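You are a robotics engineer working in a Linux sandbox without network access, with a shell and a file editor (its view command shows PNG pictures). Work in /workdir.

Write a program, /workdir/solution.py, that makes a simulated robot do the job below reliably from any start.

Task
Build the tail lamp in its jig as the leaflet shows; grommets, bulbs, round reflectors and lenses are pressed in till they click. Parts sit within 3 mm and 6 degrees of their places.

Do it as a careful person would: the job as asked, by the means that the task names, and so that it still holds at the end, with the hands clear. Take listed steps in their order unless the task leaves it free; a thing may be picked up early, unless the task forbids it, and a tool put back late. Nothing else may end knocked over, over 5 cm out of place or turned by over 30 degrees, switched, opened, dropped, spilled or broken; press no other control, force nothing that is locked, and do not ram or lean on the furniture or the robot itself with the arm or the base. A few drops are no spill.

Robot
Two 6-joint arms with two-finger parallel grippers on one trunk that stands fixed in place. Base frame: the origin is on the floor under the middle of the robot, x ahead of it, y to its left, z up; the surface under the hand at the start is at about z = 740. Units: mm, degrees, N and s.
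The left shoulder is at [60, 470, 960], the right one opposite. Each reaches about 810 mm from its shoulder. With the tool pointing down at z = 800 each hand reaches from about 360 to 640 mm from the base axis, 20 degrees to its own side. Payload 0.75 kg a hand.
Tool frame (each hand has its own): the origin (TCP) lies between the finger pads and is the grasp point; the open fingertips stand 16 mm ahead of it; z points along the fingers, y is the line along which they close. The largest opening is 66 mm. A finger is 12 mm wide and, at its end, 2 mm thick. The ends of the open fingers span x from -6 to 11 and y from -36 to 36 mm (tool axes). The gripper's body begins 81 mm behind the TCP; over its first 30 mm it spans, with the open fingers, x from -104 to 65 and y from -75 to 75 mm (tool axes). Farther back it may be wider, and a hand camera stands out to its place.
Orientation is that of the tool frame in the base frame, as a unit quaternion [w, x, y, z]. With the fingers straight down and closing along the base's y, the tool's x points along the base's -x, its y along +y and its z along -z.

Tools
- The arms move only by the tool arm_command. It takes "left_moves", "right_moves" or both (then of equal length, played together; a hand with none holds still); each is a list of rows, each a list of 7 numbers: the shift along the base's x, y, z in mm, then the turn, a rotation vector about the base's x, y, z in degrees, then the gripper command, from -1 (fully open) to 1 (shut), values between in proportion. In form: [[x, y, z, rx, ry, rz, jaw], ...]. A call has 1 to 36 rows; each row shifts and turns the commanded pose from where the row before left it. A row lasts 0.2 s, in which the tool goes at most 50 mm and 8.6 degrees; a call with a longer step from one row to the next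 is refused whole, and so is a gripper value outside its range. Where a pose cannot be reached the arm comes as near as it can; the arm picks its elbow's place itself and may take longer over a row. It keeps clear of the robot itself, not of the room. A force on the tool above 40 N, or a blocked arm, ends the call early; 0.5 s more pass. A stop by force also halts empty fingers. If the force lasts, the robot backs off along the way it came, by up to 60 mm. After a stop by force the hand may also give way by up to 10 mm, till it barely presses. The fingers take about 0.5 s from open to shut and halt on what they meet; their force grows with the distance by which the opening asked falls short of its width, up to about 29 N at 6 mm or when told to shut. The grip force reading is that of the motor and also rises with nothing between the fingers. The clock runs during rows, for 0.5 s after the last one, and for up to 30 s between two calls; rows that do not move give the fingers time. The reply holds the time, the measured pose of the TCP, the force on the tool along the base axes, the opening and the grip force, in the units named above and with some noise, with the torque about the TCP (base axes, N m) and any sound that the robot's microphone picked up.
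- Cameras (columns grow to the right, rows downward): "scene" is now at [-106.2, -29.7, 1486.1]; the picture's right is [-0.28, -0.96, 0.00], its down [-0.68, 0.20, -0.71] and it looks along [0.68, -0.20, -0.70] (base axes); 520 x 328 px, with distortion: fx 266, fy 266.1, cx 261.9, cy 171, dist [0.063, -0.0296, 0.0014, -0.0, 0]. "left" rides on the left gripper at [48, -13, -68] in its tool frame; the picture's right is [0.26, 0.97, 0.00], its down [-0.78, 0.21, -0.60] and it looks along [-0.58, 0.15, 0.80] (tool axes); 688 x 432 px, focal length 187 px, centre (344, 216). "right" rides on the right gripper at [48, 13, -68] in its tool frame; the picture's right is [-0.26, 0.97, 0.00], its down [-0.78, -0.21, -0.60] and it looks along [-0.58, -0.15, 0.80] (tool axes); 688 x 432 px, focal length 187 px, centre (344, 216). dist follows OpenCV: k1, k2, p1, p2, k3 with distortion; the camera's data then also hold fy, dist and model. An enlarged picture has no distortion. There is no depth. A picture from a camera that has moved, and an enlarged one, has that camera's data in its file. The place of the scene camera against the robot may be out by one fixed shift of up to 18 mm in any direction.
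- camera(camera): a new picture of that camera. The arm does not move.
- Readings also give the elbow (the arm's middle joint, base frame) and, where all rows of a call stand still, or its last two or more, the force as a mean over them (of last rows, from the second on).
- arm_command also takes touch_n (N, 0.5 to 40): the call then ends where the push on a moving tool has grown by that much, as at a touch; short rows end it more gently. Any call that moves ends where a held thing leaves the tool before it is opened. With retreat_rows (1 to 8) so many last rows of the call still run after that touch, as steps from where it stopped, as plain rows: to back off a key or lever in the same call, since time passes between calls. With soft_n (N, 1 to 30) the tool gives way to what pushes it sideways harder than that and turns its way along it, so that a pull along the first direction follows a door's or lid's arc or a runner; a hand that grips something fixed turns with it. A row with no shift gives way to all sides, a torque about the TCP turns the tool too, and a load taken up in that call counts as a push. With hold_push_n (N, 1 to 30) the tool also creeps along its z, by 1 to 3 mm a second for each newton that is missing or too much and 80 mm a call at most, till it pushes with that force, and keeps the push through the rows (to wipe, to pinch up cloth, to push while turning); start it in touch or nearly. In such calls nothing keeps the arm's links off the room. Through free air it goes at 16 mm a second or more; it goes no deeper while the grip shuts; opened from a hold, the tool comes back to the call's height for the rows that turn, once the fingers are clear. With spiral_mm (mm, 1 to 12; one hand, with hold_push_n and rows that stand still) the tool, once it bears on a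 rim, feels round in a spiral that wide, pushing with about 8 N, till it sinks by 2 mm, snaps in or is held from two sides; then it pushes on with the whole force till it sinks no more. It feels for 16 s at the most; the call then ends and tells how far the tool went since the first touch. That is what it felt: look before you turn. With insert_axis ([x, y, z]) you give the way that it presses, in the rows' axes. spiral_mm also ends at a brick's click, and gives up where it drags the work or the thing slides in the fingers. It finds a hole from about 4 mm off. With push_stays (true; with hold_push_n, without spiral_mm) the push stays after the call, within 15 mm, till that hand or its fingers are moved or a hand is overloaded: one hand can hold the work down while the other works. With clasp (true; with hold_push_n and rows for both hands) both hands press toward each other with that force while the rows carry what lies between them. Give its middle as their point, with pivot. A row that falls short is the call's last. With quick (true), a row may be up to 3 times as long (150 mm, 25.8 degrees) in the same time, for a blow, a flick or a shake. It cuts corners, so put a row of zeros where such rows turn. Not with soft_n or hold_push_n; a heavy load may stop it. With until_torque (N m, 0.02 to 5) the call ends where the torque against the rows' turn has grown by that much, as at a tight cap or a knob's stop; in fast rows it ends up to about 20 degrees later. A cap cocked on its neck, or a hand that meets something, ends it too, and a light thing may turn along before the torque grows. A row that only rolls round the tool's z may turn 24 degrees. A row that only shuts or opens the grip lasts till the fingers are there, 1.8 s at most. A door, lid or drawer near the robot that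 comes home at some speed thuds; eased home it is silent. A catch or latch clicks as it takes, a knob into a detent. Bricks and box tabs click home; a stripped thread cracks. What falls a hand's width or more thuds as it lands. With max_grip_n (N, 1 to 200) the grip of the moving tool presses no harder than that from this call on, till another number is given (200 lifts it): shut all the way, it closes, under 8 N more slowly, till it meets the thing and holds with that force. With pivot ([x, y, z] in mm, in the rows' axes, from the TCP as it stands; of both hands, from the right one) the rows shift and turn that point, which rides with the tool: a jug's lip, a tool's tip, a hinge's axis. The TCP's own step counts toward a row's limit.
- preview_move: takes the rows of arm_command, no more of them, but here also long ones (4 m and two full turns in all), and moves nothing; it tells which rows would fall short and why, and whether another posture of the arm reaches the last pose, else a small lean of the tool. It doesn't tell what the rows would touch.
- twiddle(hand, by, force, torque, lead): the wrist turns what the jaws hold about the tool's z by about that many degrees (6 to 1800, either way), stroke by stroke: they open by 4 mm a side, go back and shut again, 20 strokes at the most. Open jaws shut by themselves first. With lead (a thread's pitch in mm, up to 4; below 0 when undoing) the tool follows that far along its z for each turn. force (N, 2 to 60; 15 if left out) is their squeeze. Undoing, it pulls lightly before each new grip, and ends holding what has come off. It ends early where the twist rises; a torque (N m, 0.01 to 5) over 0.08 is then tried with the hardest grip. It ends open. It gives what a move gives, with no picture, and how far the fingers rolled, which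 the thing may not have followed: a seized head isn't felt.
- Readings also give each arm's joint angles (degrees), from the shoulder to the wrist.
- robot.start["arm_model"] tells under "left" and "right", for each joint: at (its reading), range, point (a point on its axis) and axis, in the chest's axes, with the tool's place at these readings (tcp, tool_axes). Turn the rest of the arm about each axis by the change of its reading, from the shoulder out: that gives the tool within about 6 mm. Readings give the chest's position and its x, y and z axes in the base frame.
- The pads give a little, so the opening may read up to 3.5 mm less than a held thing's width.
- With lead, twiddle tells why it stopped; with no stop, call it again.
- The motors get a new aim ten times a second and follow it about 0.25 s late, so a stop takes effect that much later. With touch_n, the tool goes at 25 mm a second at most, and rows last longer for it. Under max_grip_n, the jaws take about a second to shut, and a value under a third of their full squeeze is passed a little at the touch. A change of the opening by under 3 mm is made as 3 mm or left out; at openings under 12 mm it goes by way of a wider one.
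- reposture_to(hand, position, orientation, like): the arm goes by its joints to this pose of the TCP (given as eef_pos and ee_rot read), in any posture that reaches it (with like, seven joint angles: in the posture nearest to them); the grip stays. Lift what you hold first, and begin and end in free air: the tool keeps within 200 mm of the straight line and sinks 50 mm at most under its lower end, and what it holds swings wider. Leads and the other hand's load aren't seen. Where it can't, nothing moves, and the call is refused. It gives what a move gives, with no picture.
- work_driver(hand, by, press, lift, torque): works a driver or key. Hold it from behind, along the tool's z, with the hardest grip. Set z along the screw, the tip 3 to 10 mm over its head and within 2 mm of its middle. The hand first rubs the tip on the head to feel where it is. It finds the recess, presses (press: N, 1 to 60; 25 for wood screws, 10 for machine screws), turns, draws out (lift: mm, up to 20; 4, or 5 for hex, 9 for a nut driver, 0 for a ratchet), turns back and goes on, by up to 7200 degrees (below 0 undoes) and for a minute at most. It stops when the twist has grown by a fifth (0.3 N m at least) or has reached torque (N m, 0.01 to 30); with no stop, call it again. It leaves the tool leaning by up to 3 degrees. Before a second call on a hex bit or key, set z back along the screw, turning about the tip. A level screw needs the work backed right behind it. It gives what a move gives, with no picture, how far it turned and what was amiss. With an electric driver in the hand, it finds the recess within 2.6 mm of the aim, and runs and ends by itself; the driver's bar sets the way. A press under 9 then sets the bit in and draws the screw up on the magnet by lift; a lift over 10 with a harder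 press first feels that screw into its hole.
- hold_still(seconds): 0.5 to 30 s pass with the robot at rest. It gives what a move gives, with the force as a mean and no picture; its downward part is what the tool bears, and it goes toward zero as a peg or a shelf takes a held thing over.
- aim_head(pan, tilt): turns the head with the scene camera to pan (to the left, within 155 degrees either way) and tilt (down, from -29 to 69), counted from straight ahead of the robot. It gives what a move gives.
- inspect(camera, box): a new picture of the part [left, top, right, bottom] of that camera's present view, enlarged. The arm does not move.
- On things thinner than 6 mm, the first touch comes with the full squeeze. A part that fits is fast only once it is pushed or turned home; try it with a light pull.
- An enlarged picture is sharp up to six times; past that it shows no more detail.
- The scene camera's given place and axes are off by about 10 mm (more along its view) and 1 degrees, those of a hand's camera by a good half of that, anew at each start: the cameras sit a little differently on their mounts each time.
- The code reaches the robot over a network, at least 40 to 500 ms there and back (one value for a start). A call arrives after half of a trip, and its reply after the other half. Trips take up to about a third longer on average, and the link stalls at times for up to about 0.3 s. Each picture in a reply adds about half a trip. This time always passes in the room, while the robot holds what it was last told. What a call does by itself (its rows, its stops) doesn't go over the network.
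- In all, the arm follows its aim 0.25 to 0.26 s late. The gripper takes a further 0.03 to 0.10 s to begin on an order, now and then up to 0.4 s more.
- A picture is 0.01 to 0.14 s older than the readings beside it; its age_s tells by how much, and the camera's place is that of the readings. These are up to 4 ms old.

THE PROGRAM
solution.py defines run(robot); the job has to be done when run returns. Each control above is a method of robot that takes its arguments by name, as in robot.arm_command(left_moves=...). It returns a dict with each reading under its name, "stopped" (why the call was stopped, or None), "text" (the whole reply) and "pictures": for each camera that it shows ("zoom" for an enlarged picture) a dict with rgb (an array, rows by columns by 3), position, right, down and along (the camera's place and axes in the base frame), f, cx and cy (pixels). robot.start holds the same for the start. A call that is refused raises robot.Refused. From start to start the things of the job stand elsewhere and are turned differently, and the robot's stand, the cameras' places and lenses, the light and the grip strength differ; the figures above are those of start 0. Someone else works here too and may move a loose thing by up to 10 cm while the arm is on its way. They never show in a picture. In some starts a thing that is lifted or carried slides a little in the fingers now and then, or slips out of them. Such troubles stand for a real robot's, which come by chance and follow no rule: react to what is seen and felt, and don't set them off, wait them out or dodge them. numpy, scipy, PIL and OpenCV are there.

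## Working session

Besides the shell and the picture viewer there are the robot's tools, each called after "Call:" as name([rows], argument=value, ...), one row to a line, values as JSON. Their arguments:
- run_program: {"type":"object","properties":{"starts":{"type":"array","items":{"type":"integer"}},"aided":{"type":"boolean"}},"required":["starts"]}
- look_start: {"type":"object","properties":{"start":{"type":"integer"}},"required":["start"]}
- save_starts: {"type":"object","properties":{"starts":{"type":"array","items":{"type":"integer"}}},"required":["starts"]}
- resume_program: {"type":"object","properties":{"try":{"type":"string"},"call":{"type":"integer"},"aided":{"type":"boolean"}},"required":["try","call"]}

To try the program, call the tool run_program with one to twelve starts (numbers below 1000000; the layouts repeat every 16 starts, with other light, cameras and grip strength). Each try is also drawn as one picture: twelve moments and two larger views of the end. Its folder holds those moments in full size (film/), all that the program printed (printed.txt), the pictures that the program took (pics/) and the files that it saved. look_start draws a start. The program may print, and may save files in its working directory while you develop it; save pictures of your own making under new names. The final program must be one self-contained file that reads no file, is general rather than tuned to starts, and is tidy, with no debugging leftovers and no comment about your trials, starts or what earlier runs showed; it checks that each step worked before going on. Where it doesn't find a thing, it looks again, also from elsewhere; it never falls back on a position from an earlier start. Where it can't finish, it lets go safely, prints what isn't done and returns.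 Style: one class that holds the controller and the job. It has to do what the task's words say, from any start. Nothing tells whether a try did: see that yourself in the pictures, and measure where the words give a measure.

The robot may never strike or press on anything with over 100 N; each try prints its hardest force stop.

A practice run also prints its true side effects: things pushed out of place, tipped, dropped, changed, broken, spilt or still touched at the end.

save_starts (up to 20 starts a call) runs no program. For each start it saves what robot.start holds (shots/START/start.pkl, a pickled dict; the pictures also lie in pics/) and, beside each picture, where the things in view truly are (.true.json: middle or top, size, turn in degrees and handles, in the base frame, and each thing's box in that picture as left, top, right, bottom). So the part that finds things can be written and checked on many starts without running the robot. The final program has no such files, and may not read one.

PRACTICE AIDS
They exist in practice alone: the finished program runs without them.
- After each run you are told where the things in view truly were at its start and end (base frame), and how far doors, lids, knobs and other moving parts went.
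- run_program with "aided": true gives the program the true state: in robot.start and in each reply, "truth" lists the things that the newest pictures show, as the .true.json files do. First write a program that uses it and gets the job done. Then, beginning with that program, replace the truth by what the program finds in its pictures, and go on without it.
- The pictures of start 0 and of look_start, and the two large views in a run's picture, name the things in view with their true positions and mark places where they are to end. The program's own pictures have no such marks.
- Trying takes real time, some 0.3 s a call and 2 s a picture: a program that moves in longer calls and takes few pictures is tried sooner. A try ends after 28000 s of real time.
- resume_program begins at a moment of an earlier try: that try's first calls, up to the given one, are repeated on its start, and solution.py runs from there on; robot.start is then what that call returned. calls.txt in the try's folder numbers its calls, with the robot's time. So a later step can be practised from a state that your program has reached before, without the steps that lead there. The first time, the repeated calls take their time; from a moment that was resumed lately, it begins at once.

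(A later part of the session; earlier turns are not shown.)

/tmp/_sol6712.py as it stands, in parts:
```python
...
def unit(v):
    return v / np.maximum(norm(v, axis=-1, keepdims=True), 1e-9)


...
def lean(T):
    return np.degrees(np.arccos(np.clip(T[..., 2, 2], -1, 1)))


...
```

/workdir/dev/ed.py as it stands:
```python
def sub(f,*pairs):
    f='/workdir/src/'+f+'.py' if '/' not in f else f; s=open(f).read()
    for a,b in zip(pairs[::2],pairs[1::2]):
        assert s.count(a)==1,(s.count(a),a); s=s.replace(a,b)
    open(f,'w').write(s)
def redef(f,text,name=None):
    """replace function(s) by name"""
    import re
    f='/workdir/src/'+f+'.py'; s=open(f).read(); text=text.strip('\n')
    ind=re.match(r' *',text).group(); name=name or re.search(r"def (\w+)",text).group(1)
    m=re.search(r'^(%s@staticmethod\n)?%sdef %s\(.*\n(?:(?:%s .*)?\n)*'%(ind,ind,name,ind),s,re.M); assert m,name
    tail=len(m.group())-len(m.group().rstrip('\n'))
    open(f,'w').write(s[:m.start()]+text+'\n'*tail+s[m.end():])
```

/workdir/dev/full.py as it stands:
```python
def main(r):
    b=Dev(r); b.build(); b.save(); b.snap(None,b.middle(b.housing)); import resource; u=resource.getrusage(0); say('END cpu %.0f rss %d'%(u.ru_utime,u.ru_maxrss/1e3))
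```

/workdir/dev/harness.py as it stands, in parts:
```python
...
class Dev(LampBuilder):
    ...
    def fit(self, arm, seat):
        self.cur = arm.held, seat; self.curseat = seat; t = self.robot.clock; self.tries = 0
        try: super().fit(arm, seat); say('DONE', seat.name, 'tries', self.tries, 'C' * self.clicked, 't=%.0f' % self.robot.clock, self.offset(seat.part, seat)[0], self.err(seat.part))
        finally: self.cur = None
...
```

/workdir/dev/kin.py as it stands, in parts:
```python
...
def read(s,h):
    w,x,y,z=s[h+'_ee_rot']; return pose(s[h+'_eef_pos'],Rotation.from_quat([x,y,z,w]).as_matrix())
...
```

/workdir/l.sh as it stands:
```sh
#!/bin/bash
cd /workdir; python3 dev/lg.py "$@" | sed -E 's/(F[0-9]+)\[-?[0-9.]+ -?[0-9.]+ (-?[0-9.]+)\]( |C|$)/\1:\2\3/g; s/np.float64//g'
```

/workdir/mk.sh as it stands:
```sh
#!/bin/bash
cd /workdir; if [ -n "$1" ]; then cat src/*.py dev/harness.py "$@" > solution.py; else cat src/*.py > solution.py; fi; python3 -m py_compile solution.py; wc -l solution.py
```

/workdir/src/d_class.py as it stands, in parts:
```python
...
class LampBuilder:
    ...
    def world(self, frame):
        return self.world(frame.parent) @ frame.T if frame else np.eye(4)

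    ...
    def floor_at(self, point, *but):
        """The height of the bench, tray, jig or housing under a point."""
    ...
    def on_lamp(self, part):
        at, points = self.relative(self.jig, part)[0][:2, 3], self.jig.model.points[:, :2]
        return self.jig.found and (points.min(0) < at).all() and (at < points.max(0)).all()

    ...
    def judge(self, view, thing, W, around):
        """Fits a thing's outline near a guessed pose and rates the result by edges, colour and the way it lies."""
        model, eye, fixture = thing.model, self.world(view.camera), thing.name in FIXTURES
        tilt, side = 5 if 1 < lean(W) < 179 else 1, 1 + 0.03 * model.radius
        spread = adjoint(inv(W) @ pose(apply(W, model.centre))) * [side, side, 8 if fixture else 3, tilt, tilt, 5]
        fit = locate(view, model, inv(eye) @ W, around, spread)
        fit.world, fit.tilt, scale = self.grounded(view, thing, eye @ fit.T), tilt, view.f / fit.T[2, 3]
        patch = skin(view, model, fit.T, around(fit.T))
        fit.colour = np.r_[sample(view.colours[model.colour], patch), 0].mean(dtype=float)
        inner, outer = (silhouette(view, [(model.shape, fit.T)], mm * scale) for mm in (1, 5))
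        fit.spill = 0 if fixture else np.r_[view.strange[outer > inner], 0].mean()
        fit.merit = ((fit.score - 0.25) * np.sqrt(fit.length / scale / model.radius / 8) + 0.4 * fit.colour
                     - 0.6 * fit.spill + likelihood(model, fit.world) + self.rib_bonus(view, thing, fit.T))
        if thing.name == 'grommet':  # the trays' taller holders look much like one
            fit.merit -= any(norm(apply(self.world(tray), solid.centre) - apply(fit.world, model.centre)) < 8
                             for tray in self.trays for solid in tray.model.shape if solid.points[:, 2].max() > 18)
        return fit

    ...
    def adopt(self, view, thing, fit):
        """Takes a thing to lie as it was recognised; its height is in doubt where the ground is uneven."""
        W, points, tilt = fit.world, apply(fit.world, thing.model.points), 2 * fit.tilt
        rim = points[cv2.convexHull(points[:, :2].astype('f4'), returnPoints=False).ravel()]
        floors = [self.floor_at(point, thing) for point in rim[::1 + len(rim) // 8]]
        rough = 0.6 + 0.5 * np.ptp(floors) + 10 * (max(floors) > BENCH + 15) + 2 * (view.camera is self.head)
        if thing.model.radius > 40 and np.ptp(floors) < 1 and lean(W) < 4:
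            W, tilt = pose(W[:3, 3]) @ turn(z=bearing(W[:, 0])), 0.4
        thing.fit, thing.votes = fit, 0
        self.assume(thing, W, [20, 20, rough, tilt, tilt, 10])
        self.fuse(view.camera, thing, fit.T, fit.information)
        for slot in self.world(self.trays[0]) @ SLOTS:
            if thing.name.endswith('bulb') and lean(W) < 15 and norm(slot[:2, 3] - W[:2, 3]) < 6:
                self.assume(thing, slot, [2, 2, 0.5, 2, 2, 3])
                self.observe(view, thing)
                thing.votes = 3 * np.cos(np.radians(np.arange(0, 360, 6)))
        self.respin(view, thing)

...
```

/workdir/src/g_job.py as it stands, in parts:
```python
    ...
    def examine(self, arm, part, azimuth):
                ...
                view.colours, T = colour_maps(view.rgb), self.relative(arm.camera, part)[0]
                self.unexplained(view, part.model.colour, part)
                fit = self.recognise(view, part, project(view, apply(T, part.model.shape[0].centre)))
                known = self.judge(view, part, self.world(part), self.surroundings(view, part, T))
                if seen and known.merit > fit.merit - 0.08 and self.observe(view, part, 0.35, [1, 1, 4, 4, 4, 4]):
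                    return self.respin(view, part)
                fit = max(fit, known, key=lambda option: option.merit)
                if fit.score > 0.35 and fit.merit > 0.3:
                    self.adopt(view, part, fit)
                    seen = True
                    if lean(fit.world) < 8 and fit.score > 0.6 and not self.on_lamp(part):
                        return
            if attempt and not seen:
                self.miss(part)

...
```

```bash
cd /workdir && cat > /tmp/e6.py <<'EOF'
exec(open('/workdir/dev/ed.py').read())
sub('d_class',"""        floors = [self.floor_at(point, thing) for point in rim[::1 + len(rim) // 8]]
""","""        rim += unit(rim - rim.mean(0)) * 10 * (thing.model.radius < 40)
        floors = [self.floor_at(point, thing) for point in rim[::1 + len(rim) // 8]]
""",
"""        thing.fit, thing.votes = fit, 0
""","""        thing.fit, thing.votes, fit.rough = fit, 0, rough
""",
"""        if thing.name == 'grommet':  # the""","""        if thing.name.endswith('bulb') and view.camera is self.head:  # upright, it looks as if it pointed away
            fit.merit += 0.1 * (lean(fit.world) < 8)
        if thing.name == 'grommet':  # the""")
sub('g_job',"""                    self.adopt(view, part, fit)
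                    seen = True
                    if lean(fit.world) < 8 and fit.score > 0.6 and not self.on_lamp(part):
""","""                    seen, upright = True, max(lean(fit.world), lean(self.world(part))) < 8
                    self.adopt(view, part, fit)
                    if upright and fit.score > 0.5 and fit.rough < 2:
""")
EOF
python3 /tmp/e6.py; ./mk.sh dev/full.py
```

```text
2033 solution.py
```

Call:
run_program(starts=[32,33,35,36,37,42,43,47], aided=true)

```text
start 32: the program ran to its end; ended at 1012 s after 581 calls; force stops 2, the hardest at 52 N; side effects: none; picture: runs/025_start32/film.png
truly, at the start (base frame, mm): lamp jig middle [422.0, -130.0, 756.0], turned 174.0 degrees; lamp housing middle [520.0, 169.0, 764.0], turned -89.0 degrees; reflector bowl middle [589.0, -327.0, 762.0], turned 82.0 degrees; reflector bowl middle [555.0, -394.0, 762.0], turned -90.0 degrees; reflector bowl middle [555.0, -466.0, 762.0], turned -90.0 degrees; reflector bowl middle [487.0, -624.0, 753.0], turned -118.0 degrees; steel collar middle [372.0, -364.0, 761.0], turned 92.0 degrees; steel collar middle [344.0, -451.0, 761.0], turned 167.0 degrees; steel collar middle [627.0, -503.0, 749.0], turned 110.0 degrees; amber bulb middle [316.0, -500.0, 770.0], turned -118.0 degrees; white bulb middle [501.0, -425.0, 770.0], turned -114.0 degrees; white bulb middle [345.0, -408.0, 770.0], turned 80.0 degrees; amber bulb middle [447.0, -558.0, 770.0], turned -76.0 degrees; amber lens middle [412.0, 87.0, 767.0], turned -89.0 degrees; red lens middle [410.0, 217.0, 767.0], turned -89.0 degrees; amber lens middle [327.0, 86.0, 767.0], turned -89.0 degrees
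truly, at the end (base frame, mm): lamp jig middle [395.0, -68.0, 756.0], turned 179.0 degrees; lamp housing middle [396.0, -69.0, 777.0], turned 178.0 degrees; reflector bowl middle [602.0, -333.0, 762.0], turned 83.0 degrees; reflector bowl middle [567.0, -399.0, 762.0], turned -90.0 degrees; reflector bowl middle [567.0, -471.0, 762.0], turned -91.0 degrees; reflector bowl middle [487.0, -624.0, 753.0], turned -118.0 degrees; steel collar middle [384.0, -368.0, 761.0], turned 92.0 degrees; steel collar middle [375.0, -447.0, 759.0], turned 88.0 degrees; steel collar middle [628.0, -503.0, 749.0], turned 110.0 degrees; amber bulb middle [307.0, -526.0, 759.0], turned 37.0 degrees; white bulb middle [489.0, -437.0, 759.0], turned 99.0 degrees; white bulb middle [368.0, -409.0, 759.0], turned 91.0 degrees; amber bulb middle [433.0, -567.0, 759.0], turned -77.0 degrees; amber lens middle [412.0, 87.0, 767.0], turned -89.0 degrees; red lens middle [410.0, 217.0, 767.0], turned -89.0 degrees; amber lens middle [327.0, 86.0, 767.0], turned -89.0 degrees
Trying again: the grommet does not go in.
Trying again: the right arm was stopped: stopped in row 3 (right hand): the force on the tool passed its limit at 52 N (the readings are from after the stop); the commanded pose is now the measured one.
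Trying again: the fingers did not get round the grommet.
Trying again: the grommet does not go in.
Trying again: there is no way to take the grommet.
Trying again: the right arm was stopped: stopped in row 6 (right hand): the force on the tool passed its limit at 41 N (the readings are from after the stop); the commanded pose is now the measured one.

start 33: the program ran to its end; ended at 768 s after 548 calls; force stops 0; side effects: none; picture: runs/025_start33/film.png
truly, at the start (base frame, mm): lamp jig middle [580.0, -30.0, 756.0], turned -90.0 degrees; lamp housing middle [628.0, 277.0, 764.0], turned -88.0 degrees; reflector bowl middle [512.0, -459.0, 762.0], turned -104.0 degrees; reflector bowl middle [720.0, -263.0, 757.0], turned -156.0 degrees; reflector bowl middle [728.0, -379.0, 758.0], turned -160.0 degrees; reflector bowl middle [650.0, -489.0, 753.0], turned -179.0 degrees; steel collar middle [433.0, -276.0, 761.0], turned 147.0 degrees; steel collar middle [548.0, -268.0, 761.0], turned -103.0 degrees; steel collar middle [456.0, -464.0, 761.0], turned -157.0 degrees; amber bulb middle [421.0, -446.0, 770.0], turned -97.0 degrees; white bulb middle [619.0, -273.0, 770.0], turned 76.0 degrees; white bulb middle [497.0, -294.0, 770.0], turned -38.0 degrees; amber bulb middle [633.0, -435.0, 770.0], turned -36.0 degrees; amber lens middle [521.0, 193.0, 767.0], turned -88.0 degrees; red lens middle [517.0, 323.0, 767.0], turned -88.0 degrees; amber lens middle [436.0, 190.0, 767.0], turned -88.0 degrees
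truly, at the end (base frame, mm): lamp jig middle [406.0, -27.0, 756.0], turned -92.0 degrees; lamp housing middle [407.0, -28.0, 777.0], turned -91.0 degrees; reflector bowl middle [516.0, -455.0, 762.0], turned -104.0 degrees; reflector bowl middle [725.0, -261.0, 757.0], turned -157.0 degrees; reflector bowl middle [728.0, -379.0, 758.0], turned -160.0 degrees; reflector bowl middle [650.0, -489.0, 753.0], turned -179.0 degrees; steel collar middle [439.0, -272.0, 761.0], turned 147.0 degrees; steel collar middle [460.0, -460.0, 761.0], turned -158.0 degrees; amber bulb middle [425.0, -441.0, 770.0], turned -97.0 degrees; white bulb middle [625.0, -270.0, 770.0], turned 76.0 degrees; white bulb middle [486.0, -310.0, 759.0], turned -38.0 degrees; amber bulb middle [637.0, -432.0, 770.0], turned -37.0 degrees; amber lens middle [521.0, 193.0, 767.0], turned -88.0 degrees; red lens middle [517.0, 323.0, 767.0], turned -88.0 degrees; amber lens middle [436.0, 190.0, 767.0], turned -88.0 degrees; round reflector middle [502.0, 437.0, 749.0], turned -114.0 degrees
Trying again: the grommet has turned in the fingers.
Trying again: the grommet does not go in.
Trying again: the grommet is not where it was seen.
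Trying again: the grommet has turned in the fingers.
Trying again: the grommet does not go in.
Trying again: the fingers did not get round the grommet.

start 35: the program ran to its end; ended at 838 s after 518 calls; force stops 2, the hardest at 54 N; side effects: none; picture: runs/025_start35/film.png
truly, at the start (base frame, mm): lamp jig middle [480.0, -30.0, 756.0], turned -90.0 degrees; lamp housing middle [581.0, 319.0, 764.0], turned 91.0 degrees; reflector bowl middle [592.0, -224.0, 762.0], turned 7.0 degrees; reflector bowl middle [418.0, -278.0, 762.0], turned 74.0 degrees; reflector bowl middle [597.0, -363.0, 762.0], turned 129.0 degrees; reflector bowl middle [555.0, -438.0, 762.0], turned -90.0 degrees; steel collar middle [342.0, -250.0, 762.0], turned -90.0 degrees; steel collar middle [367.0, -370.0, 761.0], turned -22.0 degrees; steel collar middle [340.0, -479.0, 752.0], turned 58.0 degrees; amber bulb middle [354.0, -161.0, 750.0], turned -46.0 degrees; white bulb middle [515.0, -392.0, 759.0], turned -100.0 degrees; white bulb middle [452.0, -335.0, 770.0], turned 58.0 degrees; amber bulb middle [527.0, -505.0, 761.0], turned 144.0 degrees; amber lens middle [418.0, 190.0, 767.0], turned -90.0 degrees; red lens middle [430.0, 374.0, 767.0], turned 88.0 degrees; amber lens middle [331.0, 227.0, 767.0], turned -180.0 degrees
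truly, at the end (base frame, mm): lamp jig middle [332.0, -22.0, 756.0], turned -96.0 degrees; lamp housing middle [333.0, -21.0, 777.0], turned -96.0 degrees; reflector bowl middle [595.0, -222.0, 762.0], turned 7.0 degrees; reflector bowl middle [421.0, -275.0, 762.0], turned 73.0 degrees; reflector bowl middle [599.0, -361.0, 762.0], turned 128.0 degrees; reflector bowl middle [557.0, -436.0, 762.0], turned -90.0 degrees; steel collar middle [345.0, -246.0, 762.0], turned -90.0 degrees; steel collar middle [369.0, -366.0, 761.0], turned -23.0 degrees; steel collar middle [340.0, -479.0, 752.0], turned 58.0 degrees; amber bulb middle [516.0, -307.0, 759.0], turned -179.0 degrees; white bulb middle [517.0, -390.0, 759.0], turned -100.0 degrees; white bulb middle [455.0, -332.0, 770.0], turned 58.0 degrees; amber bulb middle [527.0, -505.0, 761.0], turned 144.0 degrees; amber lens middle [385.0, 174.0, 767.0], turned -95.0 degrees; red lens middle [430.0, 374.0, 767.0], turned 88.0 degrees; amber lens middle [330.0, 227.0, 767.0], turned 179.0 degrees
Trying again: the right arm was stopped: stopped in row 15 (right hand): the force on the tool passed its limit at 54 N (the readings are from after the stop); the commanded pose is now the measured one.
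Trying again: the grommet does not go in.
Trying again: the grommet is not where it was seen.
Trying again: the grommet does not go in.
Trying again: the grommet is not where it was seen.
Trying again: the housing is not where it was seen.

start 36: the program ran to its end; ended at 379 s after 176 calls; force stops 0; side effects: none; picture: runs/025_start36/film.png
truly, at the start (base frame, mm): lamp jig middle [571.0, -12.0, 756.0], turned -14.0 degrees; lamp housing middle [633.0, 269.0, 764.0], turned -89.0 degrees; reflector bowl middle [706.0, -182.0, 757.0], turned -164.0 degrees; reflector bowl middle [720.0, -313.0, 757.0], turned 124.0 degrees; reflector bowl middle [655.0, -366.0, 762.0], turned -90.0 degrees; reflector bowl middle [654.0, -530.0, 753.0], turned -148.0 degrees; steel collar middle [401.0, -296.0, 761.0], turned 10.0 degrees; steel collar middle [438.0, -304.0, 761.0], turned -64.0 degrees; steel collar middle [400.0, -488.0, 749.0], turned -176.0 degrees; amber bulb middle [494.0, -203.0, 770.0], turned -56.0 degrees; white bulb middle [522.0, -300.0, 770.0], turned 3.0 degrees; white bulb middle [407.0, -379.0, 770.0], turned 103.0 degrees; amber bulb middle [550.0, -446.0, 770.0], turned -104.0 degrees; amber lens middle [524.0, 187.0, 767.0], turned -89.0 degrees; red lens middle [522.0, 317.0, 767.0], turned -89.0 degrees; amber lens middle [439.0, 186.0, 767.0], turned -89.0 degrees
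truly, at the end (base frame, mm): lamp jig middle [571.0, -11.0, 756.0], turned -14.0 degrees; lamp housing middle [633.0, 269.0, 764.0], turned -89.0 degrees; reflector bowl middle [706.0, -182.0, 757.0], turned -164.0 degrees; reflector bowl middle [720.0, -313.0, 757.0], turned 124.0 degrees; reflector bowl middle [655.0, -366.0, 762.0], turned -90.0 degrees; reflector bowl middle [654.0, -530.0, 753.0], turned -148.0 degrees; steel collar middle [401.0, -296.0, 761.0], turned 10.0 degrees; steel collar middle [438.0, -304.0, 761.0], turned -64.0 degrees; steel collar middle [400.0, -488.0, 749.0], turned -176.0 degrees; amber bulb middle [494.0, -203.0, 770.0], turned -56.0 degrees; white bulb middle [522.0, -300.0, 770.0], turned 3.0 degrees; white bulb middle [407.0, -379.0, 770.0], turned 103.0 degrees; amber bulb middle [550.0, -446.0, 770.0], turned -104.0 degrees; amber lens middle [524.0, 187.0, 767.0], turned -89.0 degrees; red lens middle [522.0, 317.0, 767.0], turned -89.0 degrees; amber lens middle [439.0, 186.0, 767.0], turned -89.0 degrees
Trying again: the fingers did not get round the jig.
Trying again: the fingers did not get round the jig.
Trying again: the fingers did not get round the jig.
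Trying again: the fingers did not get round the jig.
Trying again: the left arm was stopped: stopped in row 3 (left hand): the held thing left the tool; the commanded pose is now the measured one.
Trying again: the fingers did not get round the jig.

start 37: the program ran to its end; ended at 794 s after 527 calls; force stops 3, the hardest at 40 N; side effects: none; picture: runs/025_start37/film.png
truly, at the start (base frame, mm): lamp jig middle [511.0, 30.0, 756.0], turned 179.0 degrees; lamp housing middle [528.0, 270.0, 764.0], turned -90.0 degrees; reflector bowl middle [591.0, -212.0, 762.0], turned -156.0 degrees; reflector bowl middle [532.0, -325.0, 762.0], turned 81.0 degrees; reflector bowl middle [623.0, -284.0, 753.0], turned -155.0 degrees; reflector bowl middle [474.0, -494.0, 758.0], turned 64.0 degrees; steel collar middle [465.0, -292.0, 761.0], turned -62.0 degrees; steel collar middle [302.0, -286.0, 761.0], turned -55.0 degrees; steel collar middle [408.0, -459.0, 761.0], turned -86.0 degrees; amber bulb middle [514.0, -202.0, 770.0], turned -35.0 degrees; white bulb middle [632.0, -316.0, 750.0], turned -87.0 degrees; white bulb middle [460.0, -377.0, 770.0], turned 157.0 degrees; amber bulb middle [526.0, -512.0, 761.0], turned 99.0 degrees; amber lens middle [418.0, 190.0, 767.0], turned -90.0 degrees; red lens middle [405.0, 388.0, 767.0], turned -101.0 degrees; amber lens middle [333.0, 190.0, 767.0], turned -90.0 degrees
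truly, at the end (base frame, mm): lamp jig middle [397.0, 5.0, 756.0], turned -178.0 degrees; lamp housing middle [401.0, -31.0, 786.0], turned -170.0 degrees; reflector bowl middle [591.0, -212.0, 762.0], turned -156.0 degrees; reflector bowl middle [502.0, -257.0, 762.0], turned 83.0 degrees; reflector bowl middle [623.0, -284.0, 753.0], turned -155.0 degrees; reflector bowl middle [474.0, -494.0, 758.0], turned 64.0 degrees; steel collar middle [465.0, -292.0, 761.0], turned -62.0 degrees; steel collar middle [302.0, -286.0, 761.0], turned -55.0 degrees; steel collar middle [408.0, -459.0, 761.0], turned -86.0 degrees; amber bulb middle [514.0, -202.0, 770.0], turned -35.0 degrees; white bulb middle [632.0, -316.0, 750.0], turned -87.0 degrees; white bulb middle [460.0, -377.0, 770.0], turned 157.0 degrees; amber bulb middle [526.0, -512.0, 761.0], turned 99.0 degrees; amber lens middle [418.0, 190.0, 767.0], turned -90.0 degrees; red lens middle [405.0, 388.0, 767.0], turned -101.0 degrees; amber lens middle [333.0, 190.0, 767.0], turned -90.0 degrees
Trying again: the right arm was stopped: stopped in row 4 (right hand): the force on the tool passed its limit at 40 N (the readings are from after the stop); the commanded pose is now the measured one.
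Trying again: the grommet has turned in the fingers.
Trying again: the grommet has turned in the fingers.
Trying again: the grommet does not go in.
Trying again: the right arm was stopped: stopped in row 2 (right hand): the force on the tool passed its limit at 40 N (the readings are from after the stop); the commanded pose is now the measured one.
Trying again: the housing is not where it was seen.

start 42: the program ran to its end; ended at 738 s after 440 calls; force stops 1, the hardest at 56 N; side effects: none; picture: runs/025_start42/film.png
truly, at the start (base frame, mm): lamp jig middle [437.0, -50.0, 756.0], turned -1.0 degrees; lamp housing middle [564.0, 281.0, 764.0], turned -97.0 degrees; reflector bowl middle [550.0, -210.0, 762.0], turned -88.0 degrees; reflector bowl middle [553.0, -282.0, 762.0], turned -88.0 degrees; reflector bowl middle [555.0, -354.0, 762.0], turned -88.0 degrees; reflector bowl middle [549.0, -485.0, 758.0], turned -172.0 degrees; steel collar middle [374.0, -268.0, 761.0], turned 81.0 degrees; steel collar middle [505.0, -278.0, 761.0], turned 119.0 degrees; steel collar middle [337.0, -445.0, 761.0], turned -156.0 degrees; amber bulb middle [439.0, -427.0, 770.0], turned -160.0 degrees; white bulb middle [612.0, -282.0, 761.0], turned -75.0 degrees; white bulb middle [488.0, -318.0, 770.0], turned -25.0 degrees; amber bulb middle [494.0, -502.0, 750.0], turned 10.0 degrees; amber lens middle [403.0, 216.0, 767.0], turned -170.0 degrees; red lens middle [408.0, 322.0, 767.0], turned -89.0 degrees; amber lens middle [316.0, 272.0, 767.0], turned -114.0 degrees
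truly, at the end (base frame, mm): lamp jig middle [393.0, -20.0, 756.0], turned -1.0 degrees; lamp housing middle [435.0, -107.0, 776.0], turned 12.0 degrees; reflector bowl middle [550.0, -211.0, 762.0], turned -88.0 degrees; reflector bowl middle [553.0, -283.0, 762.0], turned -88.0 degrees; reflector bowl middle [556.0, -355.0, 762.0], turned -88.0 degrees; reflector bowl middle [549.0, -485.0, 758.0], turned -172.0 degrees; steel collar middle [374.0, -269.0, 761.0], turned 81.0 degrees; steel collar middle [505.0, -279.0, 761.0], turned 119.0 degrees; steel collar middle [337.0, -445.0, 761.0], turned -156.0 degrees; amber bulb middle [439.0, -427.0, 770.0], turned -160.0 degrees; white bulb middle [612.0, -282.0, 761.0], turned -75.0 degrees; white bulb middle [488.0, -319.0, 770.0], turned -25.0 degrees; amber bulb middle [494.0, -502.0, 750.0], turned 10.0 degrees; amber lens middle [403.0, 216.0, 767.0], turned -170.0 degrees; red lens middle [408.0, 322.0, 767.0], turned -89.0 degrees; amber lens middle [316.0, 272.0, 767.0], turned -114.0 degrees
Trying again: the grommet does not go in.
Trying again: the grommet does not go in.
Trying again: the housing is not where it was seen.
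Trying again: the housing is not where it was seen.
Trying again: the housing is not where it was seen.
Trying again: the housing is not where it was seen.

start 43: the program ran to its end; ended at 572 s after 389 calls; force stops 2, the hardest at 40 N; side effects: none; picture: runs/025_start43/film.png
truly, at the start (base frame, mm): lamp jig middle [544.0, -31.0, 756.0], turned 171.0 degrees; lamp housing middle [672.0, 287.0, 764.0], turned 101.0 degrees; reflector bowl middle [463.0, -164.0, 758.0], turned -144.0 degrees; reflector bowl middle [724.0, -292.0, 753.0], turned 143.0 degrees; reflector bowl middle [655.0, -366.0, 762.0], turned -90.0 degrees; reflector bowl middle [555.0, -502.0, 753.0], turned -96.0 degrees; steel collar middle [467.0, -271.0, 761.0], turned -36.0 degrees; steel collar middle [417.0, -306.0, 761.0], turned -105.0 degrees; steel collar middle [387.0, -420.0, 752.0], turned -33.0 degrees; amber bulb middle [523.0, -230.0, 770.0], turned -94.0 degrees; white bulb middle [634.0, -283.0, 770.0], turned 157.0 degrees; white bulb middle [611.0, -362.0, 770.0], turned 176.0 degrees; amber bulb middle [652.0, -514.0, 761.0], turned 72.0 degrees; amber lens middle [515.0, 193.0, 767.0], turned -88.0 degrees; red lens middle [510.0, 323.0, 767.0], turned -88.0 degrees; amber lens middle [430.0, 190.0, 767.0], turned -88.0 degrees
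truly, at the end (base frame, mm): lamp jig middle [481.0, 2.0, 756.0], turned 166.0 degrees; lamp housing middle [474.0, -5.0, 784.0], turned 164.0 degrees; reflector bowl middle [463.0, -164.0, 758.0], turned -144.0 degrees; reflector bowl middle [724.0, -292.0, 753.0], turned 143.0 degrees; reflector bowl middle [655.0, -366.0, 762.0], turned -90.0 degrees; reflector bowl middle [555.0, -502.0, 753.0], turned -96.0 degrees; steel collar middle [467.0, -271.0, 761.0], turned -36.0 degrees; steel collar middle [417.0, -306.0, 761.0], turned -105.0 degrees; steel collar middle [387.0, -420.0, 752.0], turned -33.0 degrees; amber bulb middle [523.0, -230.0, 770.0], turned -94.0 degrees; white bulb middle [634.0, -283.0, 770.0], turned 157.0 degrees; white bulb middle [611.0, -362.0, 770.0], turned 176.0 degrees; amber bulb middle [652.0, -514.0, 761.0], turned 72.0 degrees; amber lens middle [515.0, 193.0, 767.0], turned -88.0 degrees; red lens middle [510.0, 323.0, 767.0], turned -88.0 degrees; amber lens middle [430.0, 190.0, 767.0], turned -88.0 degrees
Trying again: the fingers did not get round the jig.
Trying again: the jig did not slide to its place.
Trying again: the right arm was stopped: stopped in row 2 (right hand): the force on the tool passed its limit at 40 N (the readings are from after the stop); the commanded pose is now the measured one.
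Trying again: the right arm was stopped: stopped in row 3 (right hand): the force on the tool passed its limit at 40 N (the readings are from after the stop); the commanded pose is now the measured one.
Trying again: the housing is not where it was seen.
Trying again: the housing is not where it was seen.

start 47: the program ran to its end; ended at 661 s after 399 calls; force stops 4, the hardest at 42 N; side effects: lamp grommet is still touched; picture: runs/025_start47/film.png
truly, at the start (base frame, mm): lamp jig middle [507.0, -111.0, 756.0], turned 8.0 degrees; lamp housing middle [548.0, 227.0, 764.0], turned -87.0 degrees; reflector bowl middle [319.0, -443.0, 762.0], turned -104.0 degrees; reflector bowl middle [532.0, -360.0, 762.0], turned -177.0 degrees; reflector bowl middle [622.0, -426.0, 753.0], turned 112.0 degrees; reflector bowl middle [458.0, -557.0, 753.0], turned 153.0 degrees; steel collar middle [471.0, -391.0, 761.0], turned -119.0 degrees; steel collar middle [387.0, -328.0, 761.0], turned 15.0 degrees; steel collar middle [617.0, -483.0, 747.0], turned -108.0 degrees; amber bulb middle [333.0, -283.0, 770.0], turned -172.0 degrees; white bulb middle [583.0, -343.0, 770.0], turned 56.0 degrees; white bulb middle [547.0, -450.0, 759.0], turned -12.0 degrees; amber bulb middle [509.0, -470.0, 759.0], turned 101.0 degrees; amber lens middle [430.0, 137.0, 767.0], turned -86.0 degrees; red lens middle [435.0, 270.0, 767.0], turned -87.0 degrees; amber lens middle [358.0, 136.0, 767.0], turned -87.0 degrees
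truly, at the end (base frame, mm): lamp jig middle [389.0, -33.0, 756.0], turned 2.0 degrees; lamp housing middle [389.0, -32.0, 777.0], turned 3.0 degrees; reflector bowl middle [331.0, -442.0, 762.0], turned -103.0 degrees; reflector bowl middle [543.0, -356.0, 762.0], turned -176.0 degrees; reflector bowl middle [635.0, -425.0, 753.0], turned 108.0 degrees; reflector bowl middle [458.0, -557.0, 753.0], turned 153.0 degrees; steel collar middle [482.0, -388.0, 761.0], turned -118.0 degrees; steel collar middle [418.0, -321.0, 759.0], turned -155.0 degrees; steel collar middle [631.0, -480.0, 750.0], turned -69.0 degrees; amber bulb middle [345.0, -284.0, 770.0], turned -172.0 degrees; white bulb middle [581.0, -306.0, 759.0], turned -122.0 degrees; white bulb middle [553.0, -444.0, 759.0], turned -11.0 degrees; amber bulb middle [521.0, -467.0, 759.0], turned 101.0 degrees; amber lens middle [430.0, 137.0, 767.0], turned -86.0 degrees; red lens middle [435.0, 270.0, 767.0], turned -87.0 degrees; amber lens middle [358.0, 136.0, 767.0], turned -87.0 degrees
Trying again: the right arm was stopped: stopped in row 4 (right hand): the force on the tool passed its limit at 40 N (the readings are from after the stop); the commanded pose is now the measured one.
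Trying again: the grommet has turned in the fingers.
Trying again: the right arm was stopped: stopped in row 7 (right hand): the force on the tool passed its limit at 42 N (the readings are from after the stop); the commanded pose is now the measured one.
Trying again: the right arm was stopped: stopped in row 3 (right hand): the force on the tool passed its limit at 40 N (the readings are from after the stop); the commanded pose is now the measured one.
Trying again: the fingers did not get round the grommet.
Trying again: the right arm was stopped: stopped in row 2 (right hand): the force on the tool passed its limit at 42 N (the readings are from after the stop); the commanded pose is now the measured one.
```

```bash
cd /workdir && wc -l src/* && ls runs | tail -20
```

```text
   143 src/a_geo.py
   243 src/b_shapes.py
   281 src/c_vis.py
   468 src/d_class.py
   122 src/e_move.py
   171 src/f_plan.py
   489 src/g_job.py
  1917 total
023_start2
023_start6
023_start7
023_start8
024_start16
024_start17
024_start19
024_start20
024_start27
024_start28
024_start29
024_start30
025_start32
025_start33
025_start35
025_start36
025_start37
025_start42
025_start43
025_start47
```

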